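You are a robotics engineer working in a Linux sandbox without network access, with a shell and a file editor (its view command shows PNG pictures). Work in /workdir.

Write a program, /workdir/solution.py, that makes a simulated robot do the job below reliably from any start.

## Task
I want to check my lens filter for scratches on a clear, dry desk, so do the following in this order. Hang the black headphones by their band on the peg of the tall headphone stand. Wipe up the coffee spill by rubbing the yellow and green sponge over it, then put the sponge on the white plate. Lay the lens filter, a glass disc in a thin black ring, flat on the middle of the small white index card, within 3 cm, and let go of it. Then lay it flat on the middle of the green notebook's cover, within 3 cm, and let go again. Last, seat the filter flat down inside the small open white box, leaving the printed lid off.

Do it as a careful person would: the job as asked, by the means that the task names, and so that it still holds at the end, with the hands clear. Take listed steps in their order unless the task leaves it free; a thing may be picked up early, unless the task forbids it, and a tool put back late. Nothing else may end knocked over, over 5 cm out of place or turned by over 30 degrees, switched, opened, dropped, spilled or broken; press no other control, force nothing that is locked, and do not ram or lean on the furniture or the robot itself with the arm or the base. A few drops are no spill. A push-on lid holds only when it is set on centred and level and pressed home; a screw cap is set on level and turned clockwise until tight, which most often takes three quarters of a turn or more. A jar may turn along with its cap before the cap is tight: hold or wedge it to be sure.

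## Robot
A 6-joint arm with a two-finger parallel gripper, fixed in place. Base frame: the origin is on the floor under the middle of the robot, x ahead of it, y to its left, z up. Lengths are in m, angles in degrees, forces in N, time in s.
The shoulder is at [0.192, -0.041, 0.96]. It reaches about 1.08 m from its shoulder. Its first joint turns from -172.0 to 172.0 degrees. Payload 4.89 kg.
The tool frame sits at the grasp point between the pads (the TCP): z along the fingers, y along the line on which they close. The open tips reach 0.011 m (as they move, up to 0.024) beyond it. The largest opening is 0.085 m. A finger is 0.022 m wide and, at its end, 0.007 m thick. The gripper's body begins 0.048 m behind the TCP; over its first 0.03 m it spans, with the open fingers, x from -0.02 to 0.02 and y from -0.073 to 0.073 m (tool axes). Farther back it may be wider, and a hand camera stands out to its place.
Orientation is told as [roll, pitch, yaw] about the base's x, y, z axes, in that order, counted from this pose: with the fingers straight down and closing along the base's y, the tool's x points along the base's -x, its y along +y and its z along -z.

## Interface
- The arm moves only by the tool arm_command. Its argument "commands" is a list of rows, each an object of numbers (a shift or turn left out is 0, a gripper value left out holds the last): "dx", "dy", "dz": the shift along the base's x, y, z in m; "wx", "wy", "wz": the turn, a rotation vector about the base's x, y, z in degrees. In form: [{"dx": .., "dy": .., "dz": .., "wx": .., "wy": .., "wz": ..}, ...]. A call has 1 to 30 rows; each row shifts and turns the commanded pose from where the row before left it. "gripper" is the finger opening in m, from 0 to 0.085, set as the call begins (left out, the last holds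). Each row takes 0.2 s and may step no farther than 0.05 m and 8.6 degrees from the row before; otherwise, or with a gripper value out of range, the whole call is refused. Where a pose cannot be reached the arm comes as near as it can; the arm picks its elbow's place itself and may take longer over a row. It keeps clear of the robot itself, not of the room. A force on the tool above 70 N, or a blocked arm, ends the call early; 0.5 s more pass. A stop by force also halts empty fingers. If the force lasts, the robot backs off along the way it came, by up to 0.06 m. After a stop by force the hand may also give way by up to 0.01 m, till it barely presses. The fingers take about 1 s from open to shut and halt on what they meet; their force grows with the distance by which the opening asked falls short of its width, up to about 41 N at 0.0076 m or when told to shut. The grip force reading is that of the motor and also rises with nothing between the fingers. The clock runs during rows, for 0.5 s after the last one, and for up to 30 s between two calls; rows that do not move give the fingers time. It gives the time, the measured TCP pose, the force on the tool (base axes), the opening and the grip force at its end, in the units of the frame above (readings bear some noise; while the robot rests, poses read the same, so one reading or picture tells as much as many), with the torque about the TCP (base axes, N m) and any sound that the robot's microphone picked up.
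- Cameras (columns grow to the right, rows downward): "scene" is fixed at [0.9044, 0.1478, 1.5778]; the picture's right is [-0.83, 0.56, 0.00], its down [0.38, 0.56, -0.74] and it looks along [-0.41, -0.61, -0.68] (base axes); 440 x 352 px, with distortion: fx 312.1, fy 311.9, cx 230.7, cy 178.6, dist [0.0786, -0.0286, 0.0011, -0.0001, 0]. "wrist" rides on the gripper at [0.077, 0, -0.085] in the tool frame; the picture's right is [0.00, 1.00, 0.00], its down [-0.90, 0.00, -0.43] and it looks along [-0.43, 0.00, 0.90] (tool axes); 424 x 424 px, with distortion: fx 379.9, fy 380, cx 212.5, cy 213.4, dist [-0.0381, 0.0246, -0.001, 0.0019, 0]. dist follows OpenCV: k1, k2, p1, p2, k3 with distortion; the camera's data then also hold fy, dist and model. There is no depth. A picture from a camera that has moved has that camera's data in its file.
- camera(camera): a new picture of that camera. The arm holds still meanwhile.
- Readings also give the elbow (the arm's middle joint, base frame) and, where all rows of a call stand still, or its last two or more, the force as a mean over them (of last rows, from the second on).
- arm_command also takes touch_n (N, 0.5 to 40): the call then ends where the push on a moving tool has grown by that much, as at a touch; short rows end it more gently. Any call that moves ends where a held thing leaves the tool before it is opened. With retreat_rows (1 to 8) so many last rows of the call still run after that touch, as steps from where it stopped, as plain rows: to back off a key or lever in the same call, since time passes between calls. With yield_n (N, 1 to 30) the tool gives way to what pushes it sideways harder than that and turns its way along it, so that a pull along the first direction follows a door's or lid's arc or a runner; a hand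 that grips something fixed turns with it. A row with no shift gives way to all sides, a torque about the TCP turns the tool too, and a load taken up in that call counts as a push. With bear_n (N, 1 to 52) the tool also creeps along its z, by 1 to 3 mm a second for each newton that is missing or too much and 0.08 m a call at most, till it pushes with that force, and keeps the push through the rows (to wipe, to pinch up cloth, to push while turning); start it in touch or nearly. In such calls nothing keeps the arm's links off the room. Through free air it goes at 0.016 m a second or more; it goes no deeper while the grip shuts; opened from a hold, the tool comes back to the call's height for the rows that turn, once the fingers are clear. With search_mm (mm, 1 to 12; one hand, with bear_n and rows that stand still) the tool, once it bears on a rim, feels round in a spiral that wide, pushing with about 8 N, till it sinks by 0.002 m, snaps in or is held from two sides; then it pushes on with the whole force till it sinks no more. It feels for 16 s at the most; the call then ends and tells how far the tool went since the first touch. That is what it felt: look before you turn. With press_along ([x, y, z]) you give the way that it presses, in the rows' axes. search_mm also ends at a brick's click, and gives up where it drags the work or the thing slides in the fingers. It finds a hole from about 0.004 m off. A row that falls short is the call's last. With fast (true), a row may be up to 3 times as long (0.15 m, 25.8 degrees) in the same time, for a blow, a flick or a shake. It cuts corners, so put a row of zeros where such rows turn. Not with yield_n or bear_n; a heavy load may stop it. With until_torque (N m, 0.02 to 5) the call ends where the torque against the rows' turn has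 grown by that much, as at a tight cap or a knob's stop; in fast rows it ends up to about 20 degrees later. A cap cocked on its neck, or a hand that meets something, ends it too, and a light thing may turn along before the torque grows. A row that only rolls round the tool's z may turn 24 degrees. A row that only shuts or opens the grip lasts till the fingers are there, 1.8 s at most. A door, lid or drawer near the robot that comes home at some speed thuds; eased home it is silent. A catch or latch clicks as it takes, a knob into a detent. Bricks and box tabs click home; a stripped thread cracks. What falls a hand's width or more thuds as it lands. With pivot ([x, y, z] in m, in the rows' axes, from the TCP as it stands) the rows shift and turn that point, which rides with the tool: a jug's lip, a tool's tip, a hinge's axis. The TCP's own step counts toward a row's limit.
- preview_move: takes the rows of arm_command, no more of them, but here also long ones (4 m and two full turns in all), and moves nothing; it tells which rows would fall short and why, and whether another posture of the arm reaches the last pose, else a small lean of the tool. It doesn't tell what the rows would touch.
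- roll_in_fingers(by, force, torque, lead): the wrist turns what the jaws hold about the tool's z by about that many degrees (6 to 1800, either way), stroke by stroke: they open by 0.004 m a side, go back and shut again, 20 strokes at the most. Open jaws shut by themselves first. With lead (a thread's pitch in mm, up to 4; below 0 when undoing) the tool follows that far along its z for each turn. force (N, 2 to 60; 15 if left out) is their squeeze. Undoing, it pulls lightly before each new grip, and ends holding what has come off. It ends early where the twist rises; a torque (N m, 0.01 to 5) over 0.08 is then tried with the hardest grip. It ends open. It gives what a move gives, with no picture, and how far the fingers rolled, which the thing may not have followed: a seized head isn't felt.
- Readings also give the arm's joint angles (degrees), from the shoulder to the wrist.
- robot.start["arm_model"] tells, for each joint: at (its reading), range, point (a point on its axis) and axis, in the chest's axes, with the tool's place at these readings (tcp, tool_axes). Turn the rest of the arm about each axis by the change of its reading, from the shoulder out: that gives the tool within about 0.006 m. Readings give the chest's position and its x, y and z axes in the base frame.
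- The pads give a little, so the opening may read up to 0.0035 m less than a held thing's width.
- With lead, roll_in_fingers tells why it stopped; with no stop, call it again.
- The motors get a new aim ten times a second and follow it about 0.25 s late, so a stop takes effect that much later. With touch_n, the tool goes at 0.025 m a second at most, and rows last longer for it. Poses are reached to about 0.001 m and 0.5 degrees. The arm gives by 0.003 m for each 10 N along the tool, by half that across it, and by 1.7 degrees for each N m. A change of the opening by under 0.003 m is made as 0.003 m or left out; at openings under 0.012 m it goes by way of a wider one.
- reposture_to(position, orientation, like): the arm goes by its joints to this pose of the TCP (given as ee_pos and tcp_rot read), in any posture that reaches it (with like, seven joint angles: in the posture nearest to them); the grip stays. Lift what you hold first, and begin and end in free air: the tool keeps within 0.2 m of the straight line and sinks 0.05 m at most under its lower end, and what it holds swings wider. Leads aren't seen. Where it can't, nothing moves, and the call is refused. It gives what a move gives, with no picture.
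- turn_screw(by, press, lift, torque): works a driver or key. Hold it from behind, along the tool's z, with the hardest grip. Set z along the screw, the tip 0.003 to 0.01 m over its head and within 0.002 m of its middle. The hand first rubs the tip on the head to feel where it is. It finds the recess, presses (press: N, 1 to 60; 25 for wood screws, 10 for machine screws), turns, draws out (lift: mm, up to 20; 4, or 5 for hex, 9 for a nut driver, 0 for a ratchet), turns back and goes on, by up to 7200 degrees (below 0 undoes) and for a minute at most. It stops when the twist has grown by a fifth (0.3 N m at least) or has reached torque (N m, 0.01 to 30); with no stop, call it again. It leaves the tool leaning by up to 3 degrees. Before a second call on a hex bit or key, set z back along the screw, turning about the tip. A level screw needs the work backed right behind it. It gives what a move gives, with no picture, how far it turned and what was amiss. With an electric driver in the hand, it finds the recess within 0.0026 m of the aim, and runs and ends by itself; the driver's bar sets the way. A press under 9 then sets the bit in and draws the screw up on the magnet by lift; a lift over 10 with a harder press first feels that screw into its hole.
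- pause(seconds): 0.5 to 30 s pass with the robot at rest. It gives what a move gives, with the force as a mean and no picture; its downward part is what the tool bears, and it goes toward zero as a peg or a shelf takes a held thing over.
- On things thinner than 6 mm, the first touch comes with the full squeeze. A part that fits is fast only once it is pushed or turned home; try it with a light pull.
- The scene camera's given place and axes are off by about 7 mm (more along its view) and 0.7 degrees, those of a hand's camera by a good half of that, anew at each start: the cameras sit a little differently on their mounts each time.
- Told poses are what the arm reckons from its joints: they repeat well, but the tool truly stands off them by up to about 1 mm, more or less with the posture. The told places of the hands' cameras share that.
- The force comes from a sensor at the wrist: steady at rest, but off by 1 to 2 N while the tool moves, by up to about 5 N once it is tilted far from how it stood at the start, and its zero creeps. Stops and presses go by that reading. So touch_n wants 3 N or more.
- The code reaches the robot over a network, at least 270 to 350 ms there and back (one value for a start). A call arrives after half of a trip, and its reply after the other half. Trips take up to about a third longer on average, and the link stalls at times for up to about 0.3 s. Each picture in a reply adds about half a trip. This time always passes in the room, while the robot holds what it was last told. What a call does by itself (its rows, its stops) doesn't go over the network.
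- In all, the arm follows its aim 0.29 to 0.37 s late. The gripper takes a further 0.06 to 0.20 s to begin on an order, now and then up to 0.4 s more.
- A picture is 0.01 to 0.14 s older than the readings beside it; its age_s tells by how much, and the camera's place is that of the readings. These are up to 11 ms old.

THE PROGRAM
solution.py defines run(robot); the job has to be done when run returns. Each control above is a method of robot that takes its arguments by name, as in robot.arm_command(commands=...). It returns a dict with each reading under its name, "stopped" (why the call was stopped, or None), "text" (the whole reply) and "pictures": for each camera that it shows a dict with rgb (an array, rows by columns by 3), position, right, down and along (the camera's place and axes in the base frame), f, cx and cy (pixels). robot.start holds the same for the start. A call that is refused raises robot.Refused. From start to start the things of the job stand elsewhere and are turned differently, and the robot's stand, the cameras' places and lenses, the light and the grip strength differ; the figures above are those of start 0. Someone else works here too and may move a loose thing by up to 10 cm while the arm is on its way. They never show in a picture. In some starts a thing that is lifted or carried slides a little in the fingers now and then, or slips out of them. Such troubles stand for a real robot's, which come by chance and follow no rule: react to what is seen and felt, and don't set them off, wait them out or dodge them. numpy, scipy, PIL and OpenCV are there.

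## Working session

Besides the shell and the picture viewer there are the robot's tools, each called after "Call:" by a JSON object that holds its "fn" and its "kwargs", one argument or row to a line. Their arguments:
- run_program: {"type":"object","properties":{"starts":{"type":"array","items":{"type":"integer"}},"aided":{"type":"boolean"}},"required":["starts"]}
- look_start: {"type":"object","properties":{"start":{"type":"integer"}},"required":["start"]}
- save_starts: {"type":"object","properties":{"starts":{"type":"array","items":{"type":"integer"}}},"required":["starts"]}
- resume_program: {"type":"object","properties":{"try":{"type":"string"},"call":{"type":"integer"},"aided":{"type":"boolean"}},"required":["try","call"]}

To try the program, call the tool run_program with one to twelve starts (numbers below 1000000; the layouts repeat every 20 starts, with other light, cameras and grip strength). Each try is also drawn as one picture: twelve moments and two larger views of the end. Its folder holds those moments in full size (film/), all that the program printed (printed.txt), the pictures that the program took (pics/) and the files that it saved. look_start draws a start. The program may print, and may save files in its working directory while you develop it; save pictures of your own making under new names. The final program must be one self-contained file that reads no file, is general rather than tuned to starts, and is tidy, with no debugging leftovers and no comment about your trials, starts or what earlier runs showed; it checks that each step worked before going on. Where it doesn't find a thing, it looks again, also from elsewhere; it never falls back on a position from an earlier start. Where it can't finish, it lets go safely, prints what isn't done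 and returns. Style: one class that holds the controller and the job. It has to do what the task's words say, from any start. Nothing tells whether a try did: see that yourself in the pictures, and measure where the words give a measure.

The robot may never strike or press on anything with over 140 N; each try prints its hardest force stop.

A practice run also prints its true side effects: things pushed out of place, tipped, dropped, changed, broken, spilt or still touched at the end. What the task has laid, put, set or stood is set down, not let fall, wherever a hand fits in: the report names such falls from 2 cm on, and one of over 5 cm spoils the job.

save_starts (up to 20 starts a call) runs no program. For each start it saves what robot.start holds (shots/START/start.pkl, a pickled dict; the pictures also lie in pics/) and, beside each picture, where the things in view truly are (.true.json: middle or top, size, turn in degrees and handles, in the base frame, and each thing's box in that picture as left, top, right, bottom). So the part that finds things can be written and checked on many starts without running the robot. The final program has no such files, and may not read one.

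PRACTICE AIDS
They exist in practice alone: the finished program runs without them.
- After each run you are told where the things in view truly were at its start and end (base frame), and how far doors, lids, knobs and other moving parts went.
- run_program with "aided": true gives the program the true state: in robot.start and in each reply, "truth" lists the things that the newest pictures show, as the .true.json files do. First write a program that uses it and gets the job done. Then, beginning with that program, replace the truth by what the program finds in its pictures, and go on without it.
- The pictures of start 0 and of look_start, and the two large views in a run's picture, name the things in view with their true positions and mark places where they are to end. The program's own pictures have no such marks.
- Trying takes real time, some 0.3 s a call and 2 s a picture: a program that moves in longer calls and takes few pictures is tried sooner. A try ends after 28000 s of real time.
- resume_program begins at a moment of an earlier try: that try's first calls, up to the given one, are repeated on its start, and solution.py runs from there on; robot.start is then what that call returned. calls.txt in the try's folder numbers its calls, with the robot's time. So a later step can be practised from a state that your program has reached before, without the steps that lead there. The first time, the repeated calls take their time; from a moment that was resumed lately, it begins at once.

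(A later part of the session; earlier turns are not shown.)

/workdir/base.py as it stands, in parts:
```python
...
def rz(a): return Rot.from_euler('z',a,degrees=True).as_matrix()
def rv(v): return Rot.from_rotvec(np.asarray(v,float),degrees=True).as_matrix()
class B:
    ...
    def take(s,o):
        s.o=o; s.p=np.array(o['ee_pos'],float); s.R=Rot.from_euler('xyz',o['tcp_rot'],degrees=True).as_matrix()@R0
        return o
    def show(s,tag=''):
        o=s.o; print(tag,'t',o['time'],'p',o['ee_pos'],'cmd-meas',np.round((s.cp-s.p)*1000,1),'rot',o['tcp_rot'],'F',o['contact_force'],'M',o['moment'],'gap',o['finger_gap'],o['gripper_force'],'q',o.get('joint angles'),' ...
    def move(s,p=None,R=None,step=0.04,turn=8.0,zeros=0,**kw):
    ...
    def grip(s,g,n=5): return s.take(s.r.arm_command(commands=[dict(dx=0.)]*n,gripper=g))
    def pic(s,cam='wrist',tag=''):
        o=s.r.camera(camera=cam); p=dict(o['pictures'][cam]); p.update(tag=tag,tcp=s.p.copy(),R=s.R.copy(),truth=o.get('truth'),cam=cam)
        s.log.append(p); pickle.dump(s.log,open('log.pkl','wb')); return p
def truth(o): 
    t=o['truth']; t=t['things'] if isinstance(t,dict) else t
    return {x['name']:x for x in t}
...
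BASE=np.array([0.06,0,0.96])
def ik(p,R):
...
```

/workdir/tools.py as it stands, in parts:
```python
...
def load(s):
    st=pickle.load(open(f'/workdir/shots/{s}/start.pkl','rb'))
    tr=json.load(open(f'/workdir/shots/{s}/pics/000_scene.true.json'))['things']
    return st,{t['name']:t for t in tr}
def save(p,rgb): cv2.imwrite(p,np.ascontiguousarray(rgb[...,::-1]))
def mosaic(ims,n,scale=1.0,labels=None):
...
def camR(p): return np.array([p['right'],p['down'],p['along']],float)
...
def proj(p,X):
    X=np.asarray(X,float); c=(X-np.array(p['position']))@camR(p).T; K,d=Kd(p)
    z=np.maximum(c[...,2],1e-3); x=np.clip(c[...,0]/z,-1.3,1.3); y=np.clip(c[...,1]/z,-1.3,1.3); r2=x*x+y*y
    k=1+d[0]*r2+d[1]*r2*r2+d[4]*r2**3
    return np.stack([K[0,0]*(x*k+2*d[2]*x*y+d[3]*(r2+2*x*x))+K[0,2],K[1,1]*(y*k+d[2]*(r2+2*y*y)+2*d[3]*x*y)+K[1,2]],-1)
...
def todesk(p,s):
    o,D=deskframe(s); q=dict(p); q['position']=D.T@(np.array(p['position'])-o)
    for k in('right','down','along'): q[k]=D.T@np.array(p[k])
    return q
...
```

View /workdir/tmp/a.png

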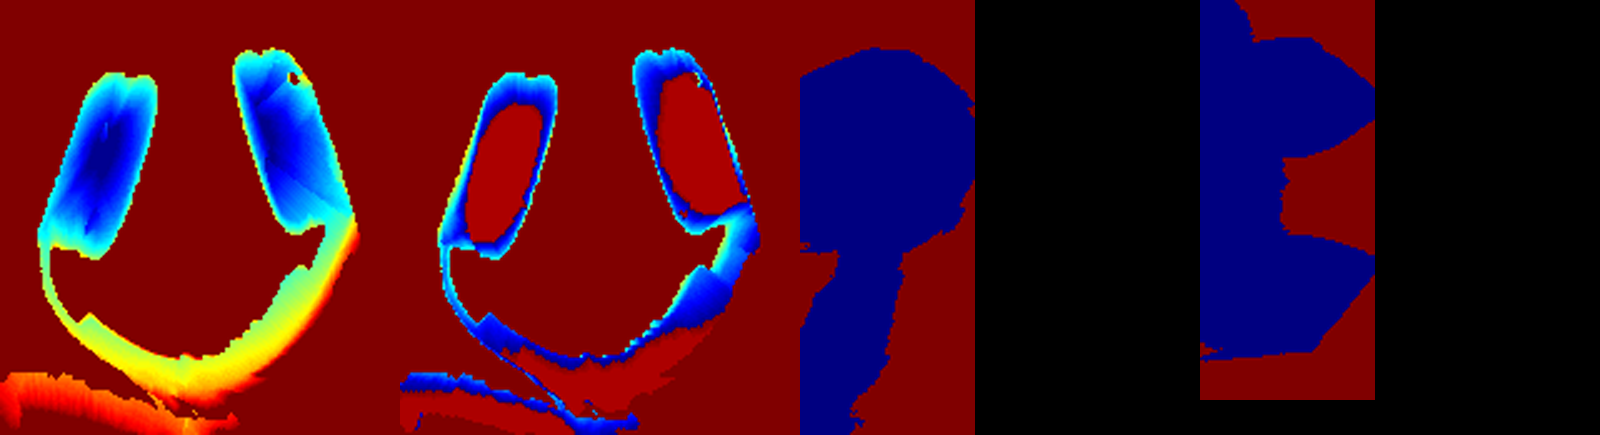

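```bash
cd /workdir; cat > fit1.py <<'E'
from tools import *
from scipy.optimize import least_squares
np.set_printoptions(precision=4,suppress=True,linewidth=200)
L=[todesk(p,10) for p in pickle.load(open('runs/003_start10/log.pkl','rb'))]
def dark(im):
    f=cv2.GaussianBlur(im.astype(np.float32),(0,0),0.6)
    return (f[...,0]<62)|((f[...,0]-f[...,2]<14)&(f[...,0]<170))
def adj(p,c):
    q=dict(p); R=camR(p); q['position']=np.array(p['position'])+c[:3]@R; R2=Rot.from_rotvec(c[3:6]).as_matrix()@R
    q['right'],q['down'],q['along']=R2; return q
names='x y z yaw pitch roll al au ex w th w2 cth cang cu cv ctilt ca cb cthick cr1 cr2 yu yv'.split()
x0=dict(x=0.585,y=-0.105,z=0.795,yaw=0.49,pitch=0.2,roll=0,al=0.092,au=0.1,ex=1.0,w=0.03,th=0.004,w2=0.022,cth=0.013,cang=1.1,cu=-0.055,cv=0.06,ctilt=0.3,ca=0.054,cb=0.042,cthick=0.023,cr1=0.85,cr2=0.7,yu=-0.01,yv=0.093)
def parts(m):
    P=[]
    def arc(a,d):
        s,c=np.sin(a),np.cos(a); ex=m['ex']
        f=lambda a:np.array([m['au']*np.sign(np.cos(a))*abs(np.cos(a))**ex,m['al']*np.sin(a)])
        p=f(a); t=f(a+1e-3)-f(a-1e-3); n=np.array([t[1],-t[0]])/np.linalg.norm(t); return p-n*d
    def seg(a0,a1,d,w0,w1): return np.array([[*arc(a,dd),s*w/2] for a,w in((a0,w0),(a1,w1)) for dd in(0,d) for s in(-1,1)])
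    A=np.linspace(-1,1,13)*m['cang']
    for a0,a1 in zip(A,A[1:]): P.append(seg(a0,a1,m['cth'],m['w'],m['w']))
    for s in(-1,1):
        A=s*np.linspace(m['cang'],1.6,4); Wd=np.linspace(m['w'],m['w2'],4)
        for i in range(3): P.append(seg(A[i],A[i+1],m['th'],Wd[i],Wd[i+1]))
        t=np.linspace(0,2*np.pi,28,endpoint=False); e1=np.array([np.cos(m['ctilt']),s*np.sin(m['ctilt']),0]); n=np.array([-np.sin(m['ctilt']),s*np.cos(m['ctilt']),0])
        c=np.array([m['cu'],s*m['cv'],0]); h=m['cthick']
        P.append(np.vstack([c+k*(np.outer(np.cos(t)*m['ca'],e1)+np.outer(np.sin(t)*m['cb'],[0,0,1]))+n*d for d,k in((-h,m['cr1']),(-0.6*h,1),(0.35*h,1),(h,m['cr2']))]))
        P.append(np.vstack([seg(s*1.6,s*1.6,m['th'],m['w2'],m['w2']),c+n*h+[0,0,0.008],c+n*h-[0,0,0.008]]))
    R=Rot.from_euler('xyz',[m['roll'],m['pitch'],m['yaw']]).as_matrix()
    return [p@R.T+[m['x'],m['y'],m['z']] for p in P]
def render(p,P):
    im=np.zeros((424*2,424*2),np.uint8)
    for q in P: cv2.fillConvexPoly(im,cv2.convexHull(np.round(((proj(p,q)+0.5)*2-0.5)*16).astype(np.int32)),255,8,4)
    return cv2.resize(im,(424,424),interpolation=cv2.INTER_AREA)/255.
if __name__=='__main__':
    M=[cv2.morphologyEx(dark(p['rgb']).astype(np.uint8),cv2.MORPH_OPEN,np.ones((3,3),np.uint8)).astype(np.float32) for p in L[:9]]
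    v=np.r_[[x0[n] for n in names],np.zeros(6)]
    sc=np.array([1e-3 if n not in('yaw','pitch','roll','ex','cang','ctilt','cr1','cr2') else 0.015 for n in names]+[1e-3]*3+[3e-3]*3)
    for sig in(6,3,1.5):
        Mb=[cv2.GaussianBlur(m,(0,0),sig)[::3,::3] for m in M]
        def res(v):
            P=parts(dict(zip(names,v)))
            return np.concatenate([(cv2.GaussianBlur(render(adj(p,v[-6:]),P).astype(np.float32),(0,0),sig)[::3,::3]-m).ravel() for p,m in zip(L,Mb)]+[v[-6:]/np.r_[[0.004]*3,[0.007]*3]*0.5])
        for it in range(6):
            r=res(v); J=np.array([(res(v+np.eye(len(v))[i]*sc[i])-res(v-np.eye(len(v))[i]*sc[i]))/2 for i in range(len(v))]).T
            v=v-sc*np.linalg.solve(J.T@J+0.05*np.eye(len(v)),J.T@r)
        print(sig,(r**2).sum(),{n:round(float(a),4) for n,a in zip(names,v)},v[-6:])
    P=parts(dict(zip(names,v))); A=np.vstack(P); print(A.min(0),A.max(0),P[6].min(0)); pickle.dump(v,open('tmp/fit1.pkl','wb'))
    out=[]
    for p in L[:9]:
        im=(255*(p['rgb']/255.)**0.6).astype(np.uint8); cs,_=cv2.findContours((render(adj(p,v[-6:]),P)>0.5).astype(np.uint8),cv2.RETR_LIST,cv2.CHAIN_APPROX_NONE); cv2.drawContours(im,cs,-1,(0,255,0),1); out.append(im[:300])
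    save('tmp/a.png',mosaic(out[1:],4))
E
time python3 fit1.py
```

```text
6 22577.74058811635 {'x': 0.5815, 'y': -0.1078, 'z': 0.7986, 'yaw': 0.6506, 'pitch': 0.2434, 'roll': -0.1264, 'al': 0.1008, 'au': 0.106, 'ex': 1.1925, 'w': 0.0302, 'th': 0.0042, 'w2': 0.0204, 'cth': 0.0186, 'cang': 0.8785, 'cu': -0.0477, 'cv': 0.058, 'ctilt': 0.3261, 'ca': 0.0607, 'cb': 0.0418, 'cthick': 0.0226, 'cr1': 0.6289, 'cr2': 0.8151, 'yu': -0.01, 'yv': 0.093} [-0.0046  0.0197 -0.0146 -0.0478 -0.0106 -0.0078]
3 25791.00665217216 {'x': 0.5795, 'y': -0.109, 'z': 0.7999, 'yaw': 0.6662, 'pitch': 0.24, 'roll': -0.1336, 'al': 0.1024, 'au': 0.1075, 'ex': 1.0524, 'w': 0.0311, 'th': 0.0029, 'w2': 0.0251, 'cth': 0.017, 'cang': 0.928, 'cu': -0.0458, 'cv': 0.0579, 'ctilt': 0.3257, 'ca': 0.0613, 'cb': 0.0401, 'cthick': 0.0228, 'cr1': 0.5222, 'cr2': 0.9325, 'yu': -0.01, 'yv': 0.093} [-0.0032  0.0206 -0.0216 -0.0454 -0.0085  0.008 ]
1.5 28382.074141459925 {'x': 0.5805, 'y': -0.1085, 'z': 0.8006, 'yaw': 0.6536, 'pitch': 0.2438, 'roll': -0.1301, 'al': 0.1021, 'au': 0.1054, 'ex': 1.0353, 'w': 0.0311, 'th': 0.003, 'w2': 0.0255, 'cth': 0.0165, 'cang': 0.9347, 'cu': -0.0468, 'cv': 0.0576, 'ctilt': 0.3187, 'ca': 0.061, 'cb': 0.0392, 'cthick': 0.0227, 'cr1': 0.5021, 'cr2': 0.9606, 'yu': -0.01, 'yv': 0.093} [-0.0027  0.0213 -0.0217 -0.0463 -0.0046 -0.0036]
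[ 0.4578 -0.222   0.7572] [ 0.6851 -0.0052  0.8614] [ 0.6382 -0.0599  0.7585]
real	0m29.335s
user	0m29.563s
sys	0m3.091s
```

View /workdir/tmp/a.png

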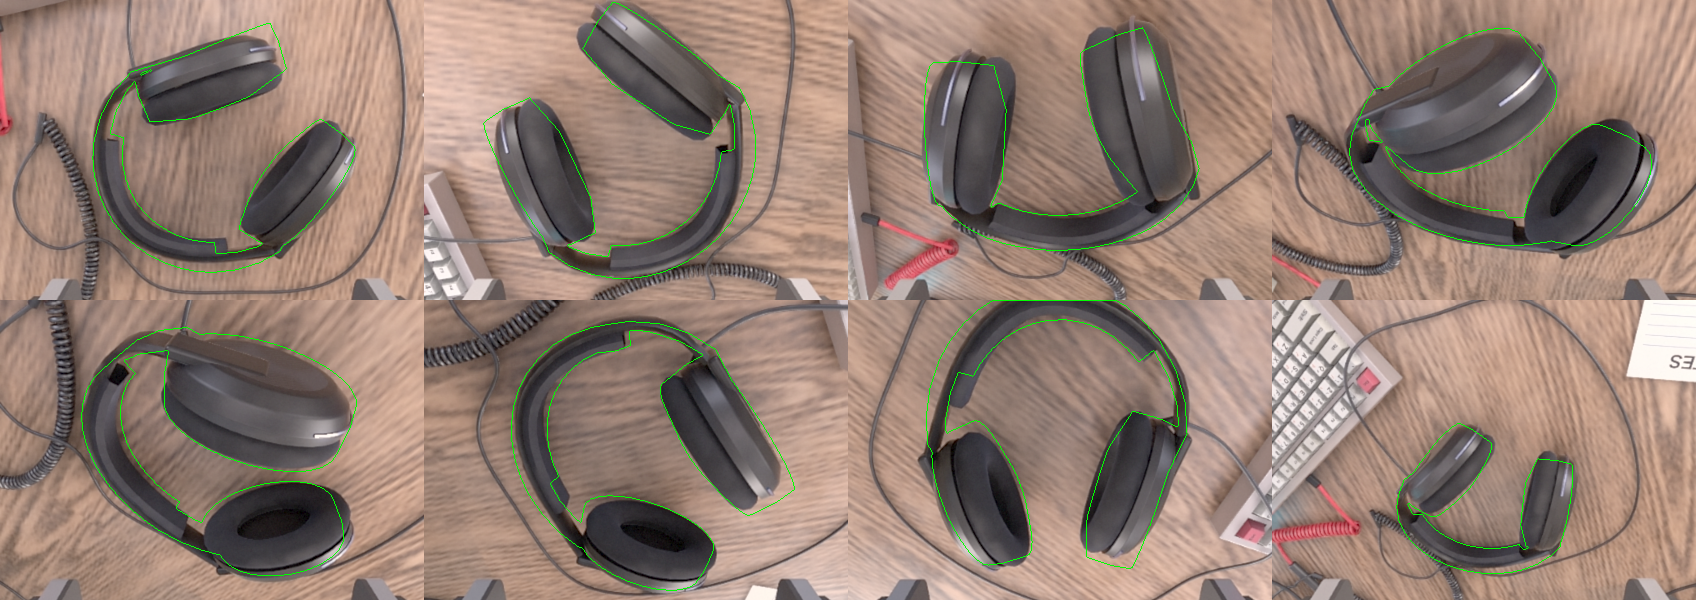

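```bash
cd /workdir; python3 - <<'E'
import re
s=open('fit1.py').read()
s=s.replace("yaw=0.49","yaw=0.68").replace("al=0.092,au=0.1,","al=0.09,au=0.095,")
s=s.replace("    v=np.r_[[x0","""    def comp(p,m):
        r=render(p,parts(x0))>0.5; n,lab=cv2.connectedComponents(cv2.morphologyEx(m.astype(np.uint8),cv2.MORPH_OPEN,np.ones((5,5),np.uint8)))
        keep=np.isin(lab,[i for i in range(1,n) if (r&(lab==i)).sum()>0.3*(lab==i).sum()])
        return cv2.morphologyEx((cv2.dilate(keep.astype(np.uint8),np.ones((5,5),np.uint8))*m).astype(np.float32),cv2.MORPH_CLOSE,np.ones((5,5),np.uint8))
    M=[comp(p,m) for p,m in zip(L,M)]
    v=np.r_[[x0""")
s=s.replace("*0.5])","*3,[v[5]*300]])").replace("for sig in(6,3,1.5)","for sig in(4,2,1.5,1.2)")
s=s.replace("[::3,::3]-m).ravel()","[::3,::3]-m).ravel()")
open('fit1.py','w').write(s)
E
python3 fit1.py | tail -2
```

```text
1.2 13820.217253465406 {'x': 0.5862, 'y': -0.1036, 'z': 0.7947, 'yaw': 0.6661, 'pitch': 0.2084, 'roll': -0.0477, 'al': 0.0955, 'au': 0.091, 'ex': 1.0655, 'w': 0.0271, 'th': 0.0042, 'w2': 0.0258, 'cth': 0.0173, 'cang': 0.961, 'cu': -0.0518, 'cv': 0.0568, 'ctilt': 0.3155, 'ca': 0.0583, 'cb': 0.0438, 'cthick': 0.0206, 'cr1': 0.774, 'cr2': 0.755, 'yu': -0.01, 'yv': 0.093} [-0.0034  0.0028 -0.0011 -0.004  -0.0064 -0.0064]
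[ 0.4696 -0.2139  0.758 ] [ 0.679  -0.0099  0.853 ] [ 0.6326 -0.0612  0.7622]
```

View /workdir/tmp/a.png

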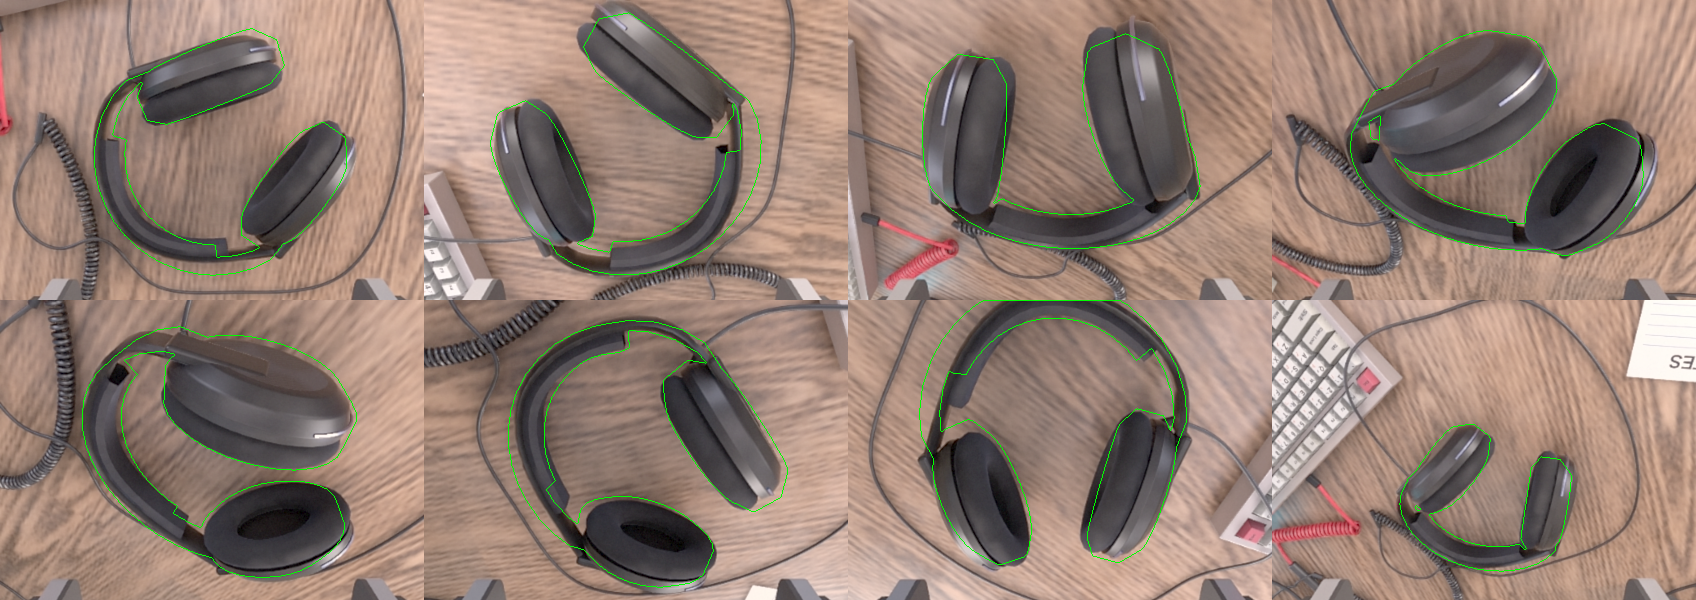

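```bash
cd /workdir; cat > fit2.py <<'E'
from fit1 import *
from scipy.interpolate import CubicSpline
YAW=np.radians(38); C=np.array([0.585,-0.105,0.76])
AN=np.radians([-95,-70,-45,-20,0,20,45,70,95])
x0={}
for i,a in enumerate(AN): x0[f'r{i}']=0.09; x0[f'h{i}']=0.037-0.021*np.cos(a); x0[f'l{i}']=0.2*np.cos(a)
x0.update(w=0.028,w2=0.022,th=0.004,cth=0.015,ca=0.055,cb=0.042,cthick=0.021,cr1=0.8,cr2=0.75,cm1=-0.5,cm2=0.35,cp=0.2)
for s,k in((-1,'a'),(1,'b')): x0.update({k+'ang':s*1.0,k+'u':-0.052,k+'v':s*0.057,k+'h':0.043,k+'tilt':s*0.31,k+'lean':0.0,k+'yu':0.0,k+'yv':s*0.092})
names=list(x0)
def parts(m,world=True):
    P=[]; sp=CubicSpline(AN,[[m[f'r{i}'],m[f'h{i}'],m[f'l{i}']] for i in range(len(AN))])
    f=lambda a:np.array([sp(a)[0]*np.cos(a),sp(a)[0]*np.sin(a),sp(a)[1]])
    def sec(a,d,w):
        p=f(a); t=f(a+1e-3)-f(a-1e-3); t/=np.linalg.norm(t); n=np.cross(t,[0,0,1]); n/=np.linalg.norm(n); up=np.cross(n,t); l=sp(a)[2]
        n,up=n*np.cos(l)-up*np.sin(l),up*np.cos(l)+n*np.sin(l)
        return np.array([p-n*dd+up*s*w/2*k for dd,k in((0,1),(d*0.6,1),(d,0.7)) for s in(-1,1)])
    A=np.linspace(m['aang'],m['bang'],13)
    for a0,a1 in zip(A,A[1:]): P.append(np.vstack([sec(a0,m['cth'],m['w']),sec(a1,m['cth'],m['w'])]))
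    for s,k in((-1,'a'),(1,'b')):
        A=np.linspace(m[k+'ang'],s*1.6,4); Wd=np.linspace(m['w'],m['w2'],4)
        for i in range(3): P.append(np.vstack([sec(A[i],m['th'],Wd[i]),sec(A[i+1],m['th'],Wd[i+1])]))
        t=np.linspace(0,2*np.pi,28,endpoint=False); R=Rot.from_euler('yxz',[m['cp'],m[k+'lean'],m[k+'tilt']]).as_matrix(); e1,n,e3=R[:,0],s*R[:,1],R[:,2]
        c=np.array([m[k+'u'],m[k+'v'],m[k+'h']]); h=m['cthick']
        P.append(np.vstack([c+kk*(np.outer(np.cos(t)*m['ca'],e1)+np.outer(np.sin(t)*m['cb'],e3))+n*d for d,kk in((-h,m['cr1']),(m['cm1']*h,1),(m['cm2']*h,1),(h,m['cr2']))]))
        P.append(np.vstack([sec(s*1.6,m['th'],m['w2']),c+n*h+e3*0.008,c+n*h-e3*0.008]))
    return [p@rz(38).T+C for p in P] if world else P
if __name__=='__main__':
    import fit1
    M=[cv2.morphologyEx(dark(p['rgb']).astype(np.uint8),cv2.MORPH_OPEN,np.ones((3,3),np.uint8)).astype(np.float32) for p in L[:9]]
    def comp(p,m):
        r=render(p,parts(x0))>0.5; n,lab=cv2.connectedComponents(cv2.morphologyEx(m.astype(np.uint8),cv2.MORPH_OPEN,np.ones((5,5),np.uint8)))
        keep=np.isin(lab,[i for i in range(1,n) if (r&(lab==i)).sum()>0.3*(lab==i).sum()])
        return cv2.morphologyEx((cv2.dilate(keep.astype(np.uint8),np.ones((5,5),np.uint8))*m).astype(np.float32),cv2.MORPH_CLOSE,np.ones((5,5),np.uint8))
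    M=[comp(p,m) for p,m in zip(L,M)]
    v=np.r_[[x0[n] for n in names],np.zeros(6)]; v0=v.copy()
    sc=np.array([0.03 if n[0]=='l' or n[1:] in('ang','tilt','lean') or n in('cr1','cr2','cm1','cm2','cp') else 1e-3 for n in names]+[1e-3]*3+[3e-3]*3)
    for sig in(4,2,1.5,1.2):
        Mb=[cv2.GaussianBlur(m,(0,0),sig)[::3,::3] for m in M]
        def res(v):
            P=parts(dict(zip(names,v)))
            return np.concatenate([(cv2.GaussianBlur(render(adj(p,v[-6:]),P).astype(np.float32),(0,0),sig)[::3,::3]-m).ravel() for p,m in zip(L,Mb)]+[v[-6:]/np.r_[[0.004]*3,[0.007]*3]*3,(v-v0)/sc*0.1])
        for it in range(4):
            r=res(v); J=np.array([(res(v+np.eye(len(v))[i]*sc[i])-res(v-np.eye(len(v))[i]*sc[i]))/2 for i in range(len(v))]).T
            v=v-sc*np.linalg.solve(J.T@J+0.05*np.eye(len(v)),J.T@r)
    print(sig,(r**2).sum(),{n:round(float(a),4) for n,a in zip(names,v)},v[-6:])
    P=parts(dict(zip(names,v))); A=np.vstack(P); print(A.min(0),A.max(0),P[6].min(0)); pickle.dump(v,open('tmp/fit2.pkl','wb'))
    out=[]
    for p in L[:9]:
        im=(255*(p['rgb']/255.)**0.6).astype(np.uint8); cs,_=cv2.findContours((render(adj(p,v[-6:]),P)>0.5).astype(np.uint8),cv2.RETR_LIST,cv2.CHAIN_APPROX_NONE); cv2.drawContours(im,cs,-1,(0,255,0),1); out.append(im[:300])
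    save('tmp/a.png',mosaic(out[1:],4))
E
time python3 fit2.py
```

```text
1.2 10433.589400122855 {'r0': 0.0918, 'h0': 0.0449, 'l0': -0.108, 'r1': 0.0963, 'h1': 0.0377, 'l1': -0.0295, 'r2': 0.0926, 'h2': 0.0257, 'l2': -0.0059, 'r3': 0.0921, 'h3': 0.016, 'l3': 0.4239, 'r4': 0.0902, 'h4': 0.0135, 'l4': 0.2003, 'r5': 0.0844, 'h5': 0.013, 'l5': 0.0846, 'r6': 0.0808, 'h6': 0.0197, 'l6': -0.0577, 'r7': 0.0782, 'h7': 0.034, 'l7': -0.1796, 'r8': 0.0965, 'h8': 0.0335, 'l8': 0.1489, 'w': 0.0358, 'w2': 0.0276, 'th': 0.004, 'cth': 0.0155, 'ca': 0.056, 'cb': 0.0425, 'cthick': 0.0207, 'cr1': 0.8832, 'cr2': 0.6873, 'cm1': -0.7683, 'cm2': 0.4699, 'cp': 0.0305, 'aang': -0.9304, 'au': -0.047, 'av': -0.056, 'ah': 0.0426, 'atilt': -0.3718, 'alean': 0.0133, 'ayu': 0.0, 'ayv': -0.092, 'bang': 1.1144, 'bu': -0.0556, 'bv': 0.0574, 'bh': 0.0417, 'btilt': 0.2378, 'blean': -0.0089, 'byu': 0.0, 'byv': 0.092} [-0.0011  0.0003  0.002  -0.0023 -0.0029 -0.0021]
[ 0.4634 -0.209   0.755 ] [ 0.6804 -0.0237  0.8453] [ 0.6293 -0.0583  0.755 ]
real	0m55.273s
user	0m52.209s
sys	0m5.884s
```

View /workdir/tmp/a.png

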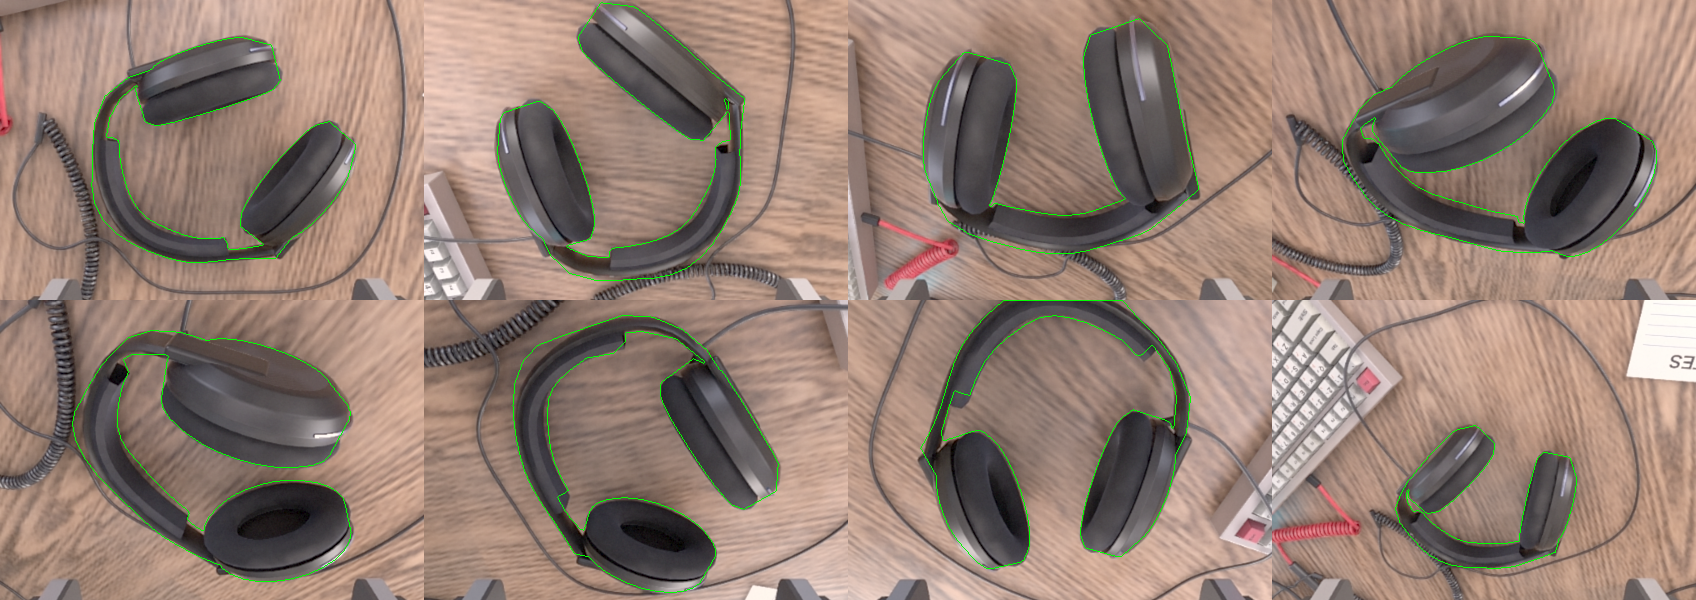

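```bash
cd /workdir
cat >> base.py <<'E'
def frame(p,t,q7):
    w=p-0.242*t-BASE; q1=np.arctan2(w[1],w[0])-np.arcsin(0.134/np.hypot(w[0],w[1])); v=np.array([-np.sin(q1),np.cos(q1),0])
    a=np.cross(t,v); a/=np.linalg.norm(a); X=-(rv(t*q7)@a)
    return np.array([X,np.cross(t,X),t]).T
def path(b,p,R,step=0.03,turn=6.0,zeros=0,**kw):
    p0,Ra=b.cp,b.cR; qa=ik(p0,Ra)[0][6]; r=ik(p,R); qb=r[0][6]; assert abs(qb)<174,qb
    ang=np.degrees(np.arccos(np.clip(Ra[:,2]@R[:,2],-1,1)))
    n=int(np.ceil(max(np.linalg.norm(p-p0)/step,(abs(qb-qa)+ang+abs(r[0][0]-ik(p0,Ra)[0][0]))/turn,1)))
    rows=[];pp,RR=p0,Ra
    for i in range(1,n+1):
        f=i/n; t=Ra[:,2]*(1-f)+R[:,2]*f; t/=np.linalg.norm(t); pi=p0+(p-p0)*f; Ri=frame(pi,t,qa+(qb-qa)*f)
        rows.append(dict(zip(('dx','dy','dz','wx','wy','wz'),map(float,np.r_[pi-pp,Rot.from_matrix(Ri@RR.T).as_rotvec(degrees=True)])))); pp,RR=pi,Ri
    rows+=[dict(dx=0.)]*zeros
    for i in range(0,len(rows),30):
        o=b.take(b.r.arm_command(commands=rows[i:i+30],**kw))
        if o['stopped']: b.cp,b.cR=b.p.copy(),b.R.copy(); return o
    b.cp,b.cR=p,R; return o
def tool(t,x):
    t=np.array(t,float); t/=np.linalg.norm(t); x=np.array(x,float); x=x-t*(x@t); x/=np.linalg.norm(x); return np.array([x,np.cross(t,x),t]).T
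E
cat > e3.py <<'E'
def run(robot):
    b=B(robot); T=truth(robot.start)
    S=T['headphone stand']; o=np.r_[S.get('top',S.get('centre'))[:2],0]; D=rz(S['yaw'])
    W=lambda x,y,z:o+D@np.array([x,y,z])
    V=lambda a:D@np.array([np.cos(np.radians(a)),np.sin(np.radians(a)),0])
    C=W(0.585,-0.105,0.76); al=-48
    g=C+V(38+al)*0.085+Z*0.024
    R=tool(-Z,V(38+al+90))
    path(b,W(0.3,-0.3,1.05),tool(-Z,V(-90)))
    path(b,g+Z*0.13,R,gripper=0.05); b.show('hover'); b.pic('wrist','hover')
    b.move(g,step=0.02,zeros=2); b.show('down'); b.pic('wrist','down')
    b.grip(0.0,6); b.show('grip'); b.pic('wrist','grip')
    b.move(g+Z*0.03,step=0.01,zeros=3); b.show('lift'); b.pic('wrist','lift')
    b.move(g+Z*0.15,step=0.02,zeros=3); b.show('lift2'); b.pic('wrist','lift2');b.pic('scene','lift2')
    pit=np.radians(12); eu=V(38)*np.cos(pit)-Z*np.sin(pit); en=Z*np.cos(pit)+V(38)*np.sin(pit); HR=np.array([eu,np.cross(en,eu),en]).T
    apex=C+V(38)*0.075+Z*0.016
    HT=np.array([Z,np.cross(-V(90),Z),-V(90)]).T; HT=rv(V(0)*-8)@HT
    Q=HT@HR.T; Rh=Q@R; off=Q@(g-apex)
    print('hang ik',ik(W(0,0,1.036)+off,Rh))
    path(b,W(0.42,-0.25,1.05),rv(np.degrees(Rot.from_matrix(Rh@R.T).as_rotvec())*0.5)@R,step=0.02,turn=4,zeros=3); b.show('half'); b.pic('wrist','half');b.pic('scene','half')
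    path(b,W(0,-0.13,1.066)+off,Rh,step=0.02,turn=4,zeros=3); b.show('pre'); b.pic('wrist','pre');b.pic('scene','pre')
    b.move(W(0,0.0,1.066)+off,step=0.015,zeros=3); b.show('in'); b.pic('wrist','in');b.pic('scene','in')
    for i in range(12):
        b.move(b.cp-Z*0.004,step=0.004,zeros=3); b.show('low')
        if i==0: f0=b.o['contact_force'][2]
        if b.o['contact_force'][2]-f0>2: break
    b.pic('wrist','low')
    b.grip(0.05,6); b.show('open'); b.pic('wrist','open')
    b.move(b.cp-Rh[:,2]*0.12,step=0.015,zeros=3); b.show('back'); b.pic('wrist','back');b.pic('scene','back')
    path(b,W(0.1,-0.3,1.15),tool(-Z,V(-90)));b.pic('wrist','top')
E
cat base.py e3.py > solution.py
```

```text
(no output)
```

Call:
{"fn": "run_program", "kwargs": {
  "starts": [10],
  "aided": true
}}

```text
start 10: the program ran to its end; ended at 88 s after 42 calls; force stops 0; side effects: sponge was laid on the spill, not wiped over it; picture: runs/004_start10/film.png
truly, at the start (base frame, m): headphones middle [0.149, -0.753, 0.802], turned -135.0 degrees; headphone stand top [0.634, -0.435, 1.036], turned -135.0 degrees; sponge middle [0.688, 0.062, 0.776]; side plate middle [0.717, -0.212, 0.77], turned 142.0 degrees; lens filter middle [0.069, -0.486, 0.763], turned -66.0 degrees; index card middle [0.292, -0.534, 0.761], turned -167.0 degrees; notebook middle [0.408, -0.282, 0.766], turned -164.0 degrees; lens box top [0.192, -0.383, 0.764], turned 101.0 degrees
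truly, at the end (base frame, m): headphones middle [0.621, -0.422, 0.94], turned -139.0 degrees; headphone stand top [0.634, -0.435, 1.036], turned -135.0 degrees; sponge middle [0.688, 0.062, 0.776]; side plate middle [0.717, -0.212, 0.77], turned 142.0 degrees; lens filter middle [0.069, -0.486, 0.763], turned -66.0 degrees; index card middle [0.294, -0.533, 0.761], turned -167.0 degrees; notebook middle [0.408, -0.282, 0.766], turned -164.0 degrees; lens box top [0.192, -0.383, 0.764], turned 101.0 degrees; filter box middle [0.192, -0.383, 0.775], turned 101.0 degrees
truly, parts that move: caps lock key slides from 0 (shut) to 4 (open) mm: -0 at the start, -0 to -0 on the way, -0 at the end; shift key slides from 0 (shut) to 4 (open) mm: -0 at the start, -0 to -0 on the way, -0 at the end; curved monitor turns from -8 (shut) to 14 (open) degrees: -0 at the start, -0 to -0 on the way, -0 at the end; space key slides from 0 (shut) to 4 (open) mm: -0 at the start, -0 to -0 on the way, -0 at the end; function five key slides from 0 (shut) to 4 (open) mm: -0 at the start, -0 to -0 on the way, -0 at the end; function four key slides from 0 (shut) to 4 (open) mm: -0 at the start, -0 to -0 on the way, -0 at the end; function three key slides from 0 (shut) to 4 (open) mm: -0 at the start, -0 to -0 on the way, -0 at the end; function two key slides from 0 (shut) to 4 (open) mm: -0 at the start, -0 to -0 on the way, -0 at the end
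t 49.7 p [0.5845, -0.4756, 1.0436] cmd-meas [ 0.1  0.7 -0.2] rot [95.8, 47.9, -130.8] F [-2.4, 4.5, -2.2] M [0.06, 0.18, -0.2] gap 0.0147 42.4 q [-57.4, 41.3, 0.0, 112.4, 247.7, 77.7, 138.9] stop None []
low t 51.7 p [0.5845, -0.4758, 1.0399] cmd-meas [ 0.1  0.9 -0.5] rot [95.8, 47.9, -130.8] F [-2.7, 4.7, -3.7] M [-0.08, 0.02, -0.19] gap 0.0147 43.1 q [-57.4, 41.8, 0.0, 112.3, 248.2, 77.7, 138.9] stop None []
low t 53.7 p [0.5847, -0.4755, 1.0355] cmd-meas [-0.1  0.6 -0.1] rot [95.8, 47.9, -130.8] F [-2.3, 4.3, -3.1] M [-0.04, 0.07, -0.2] gap 0.0147 42.9 q [-57.4, 42.4, 0.0, 112.3, 248.7, 77.7, 138.9] stop None []
low t 55.7 p [0.5845, -0.4756, 1.0316] cmd-meas [ 0.1  0.7 -0.2] rot [95.8, 47.9, -130.8] F [-3.2, 4.6, -2.6] M [0.02, 0.14, -0.15] gap 0.0147 42.8 q [-57.4, 42.9, 0.0, 112.2, 249.1, 77.7, 138.9] stop None []
low t 57.7 p [0.5846, -0.4755, 1.028] cmd-meas [-0.   0.6 -0.6] rot [95.8, 47.9, -130.8] F [-2.1, 4.4, -2.4] M [0.03, 0.15, -0.22] gap 0.0147 43.2 q [-57.4, 43.4, 0.0, 112.1, 249.5, 77.8, 138.9] stop None []
low t 59.7 p [0.5846, -0.4755, 1.024] cmd-meas [-0.   0.6 -0.6] rot [95.8, 47.9, -130.8] F [-2.6, 4.4, -3.0] M [-0.03, 0.09, -0.18] gap 0.0147 42.9 q [-57.4, 43.9, 0.0, 112.1, 250.0, 77.8, 138.9] stop None []
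low t 61.7 p [0.5847, -0.4755, 1.0196] cmd-meas [-0.1  0.6 -0.2] rot [95.8, 47.9, -130.8] F [-2.6, 4.7, -2.7] M [0.0, 0.13, -0.2] gap 0.0147 43.2 q [-57.4, 44.6, 0.0, 111.9, 250.5, 77.8, 138.9] stop None []
low t 63.7 p [0.5848, -0.4756, 1.0159] cmd-meas [-0.2  0.7 -0.5] rot [95.8, 47.9, -130.8] F [-2.2, 4.6, -2.9] M [-0.02, 0.1, -0.24] gap 0.0147 43.1 q [-57.4, 45.0, 0.0, 111.9, 250.9, 77.8, 138.9] stop None []
low t 65.7 p [0.5847, -0.4756, 1.012] cmd-meas [-0.1  0.7 -0.6] rot [95.8, 47.9, -130.8] F [-2.0, 4.6, -2.5] M [0.03, 0.14, -0.26] gap 0.0147 42.5 q [-57.3, 45.5, 0.0, 111.8, 251.3, 77.8, 138.9] stop None []
low t 67.7 p [0.5848, -0.4756, 1.0088] cmd-meas [-0.2  0.7 -1.4] rot [95.8, 48.5, -130.8] F [-1.8, 5.0, 2.2] M [0.22, -0.08, -0.23] gap 0.0147 43.0 q [-57.3, 46.0, 0.0, 111.7, 251.6, 77.9, 139.4] stop None []
open t 71.8 p [0.5849, -0.4756, 1.0085] cmd-meas [-0.3  0.7 -1.1] rot [96.0, 48.8, -130.6] F [-2.8, 4.0, -0.2] M [0.13, -0.02, -0.12] gap 0.0495 0.1 q [-57.3, 46.1, 0.0, 111.6, 251.8, 77.9, 139.8] stop None []
back t 75.6 p [0.4993, -0.3908, 0.999] cmd-meas [ 0.6  0.5 -0. ] rot [96.2, 48.0, -130.5] F [-2.3, 4.2, -0.8] M [0.11, -0.1, -0.19] gap 0.0495 0.2 q [-61.9, 42.7, 0.0, 131.5, 268.5, 73.2, 139.4] stop None []
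```

```bash
cd /workdir; head -12 runs/004_start10/printed.txt | cut -c1-230; python3 -c "
from tools import *
L=pickle.load(open('runs/004_start10/log.pkl','rb'))
g=lambda im:(255*(im/255.)**0.7).astype(np.uint8)
L=[p for i,p in enumerate(L) if i not in(1,3,12)]
save('tmp/a.png',mosaic([g(p['rgb']) for p in L],5,0.85,[p['tag'] for p in L]))
"
```

```text
hover t 13.0 p [0.0754, -0.822, 0.9145] cmd-meas [ 1.1 -1.2 -0.5] rot [-0.2, -0.1, 125.2] F [0.5, 0.3, 1.0] M [-0.02, 0.06, 0.02] gap 0.0504 0.1 q [-98.3, 50.3, 0.0, 50.6, 100.7, 89.9, 136.4] stop None []
down t 16.3 p [0.0752, -0.8221, 0.7854] cmd-meas [ 1.3 -1.1 -1.4] rot [-0.1, 0.0, 125.3] F [0.8, 0.1, 1.6] M [0.02, 0.12, 0.03] gap 0.0504 0.1 q [-98.3, 56.9, 0.0, 58.0, 114.7, 89.9, 136.4] stop None []
grip t 19.9 p [0.0752, -0.822, 0.7854] cmd-meas [ 1.3 -1.2 -1.4] rot [-0.2, 0.0, 125.3] F [0.3, 0.4, 0.8] M [-0.03, 0.0, 0.03] gap 0.0147 42.5 q [-98.3, 56.9, 0.0, 58.0, 114.7, 89.9, 136.4] stop None []
lift t 22.8 p [0.075, -0.8221, 0.8146] cmd-meas [ 1.5 -1.1 -0.6] rot [0.4, 0.0, 125.3] F [0.2, 0.3, -2.2] M [-0.21, 0.24, 0.01] gap 0.0147 42.9 q [-98.3, 54.9, 0.0, 57.4, 112.5, 90.3, 136.5] stop None []
lift2 t 26.1 p [0.0751, -0.8227, 0.9348] cmd-meas [ 1.4 -0.5 -0.8] rot [-0.3, -0.1, 125.3] F [0.1, 0.4, -2.1] M [-0.26, 0.24, 0.02] gap 0.0147 43.0 q [-98.4, 49.9, 0.0, 48.4, 98.0, 89.9, 136.4] stop None []
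hang ik (array([-57.3708966 ,  44.88577403,   0.        , 111.94446615,
       250.92500328,  77.65971367, 138.87654637]), {'el': array([ 0.22171681, -0.25258677,  1.26111891]), 'w1': array([ 0.30488014, -0.38248023,  0.9007364 ]), 'w2': array([ 0.41773207, -0.31022761,  0.9007364 ]), 'w3': array([ 0.
half t 32.8 p [0.1588, -0.5554, 1.0506] cmd-meas [ 1.4  0.2 -0.6] rot [26.2, 41.6, 156.2] F [-1.0, 1.9, -3.2] M [-0.36, 0.03, 0.01] gap 0.0147 43.3 q [-108.1, -2.8, 0.0, 128.9, 162.7, 56.7, 117.1] stop None []
pre t 42.2 p [0.4925, -0.3841, 1.0475] cmd-meas [ 0.2  1.1 -0.1] rot [95.8, 47.9, -130.8] F [-2.2, 4.5, -3.3] M [-0.06, 0.06, -0.25] gap 0.0147 43.0 q [-62.5, 33.4, 0.0, 134.4, 261.9, 72.6, 139.3] stop None []
in t 46.6 p [0.5843, -0.4758, 1.0477] cmd-meas [ 0.3  0.9 -0.3] rot [95.8, 47.9, -130.8] F [-2.7, 5.0, -2.8] M [-0.01, 0.1, -0.25] gap 0.0147 43.1 q [-57.4, 40.8, 0.0, 112.5, 247.2, 77.7, 138.9] stop None []
low t 49.7 p [0.5845, -0.4756, 1.0436] cmd-meas [ 0.1  0.7 -0.2] rot [95.8, 47.9, -130.8] F [-2.4, 4.5, -2.2] M [0.06, 0.18, -0.2] gap 0.0147 42.4 q [-57.4, 41.3, 0.0, 112.4, 247.7, 77.7, 138.9] stop None []
low t 51.7 p [0.5845, -0.4758, 1.0399] cmd-meas [ 0.1  0.9 -0.5] rot [95.8, 47.9, -130.8] F [-2.7, 4.7, -3.7] M [-0.08, 0.02, -0.19] gap 0.0147 43.1 q [-57.4, 41.8, 0.0, 112.3, 248.2, 77.7, 138.9] stop None []
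```

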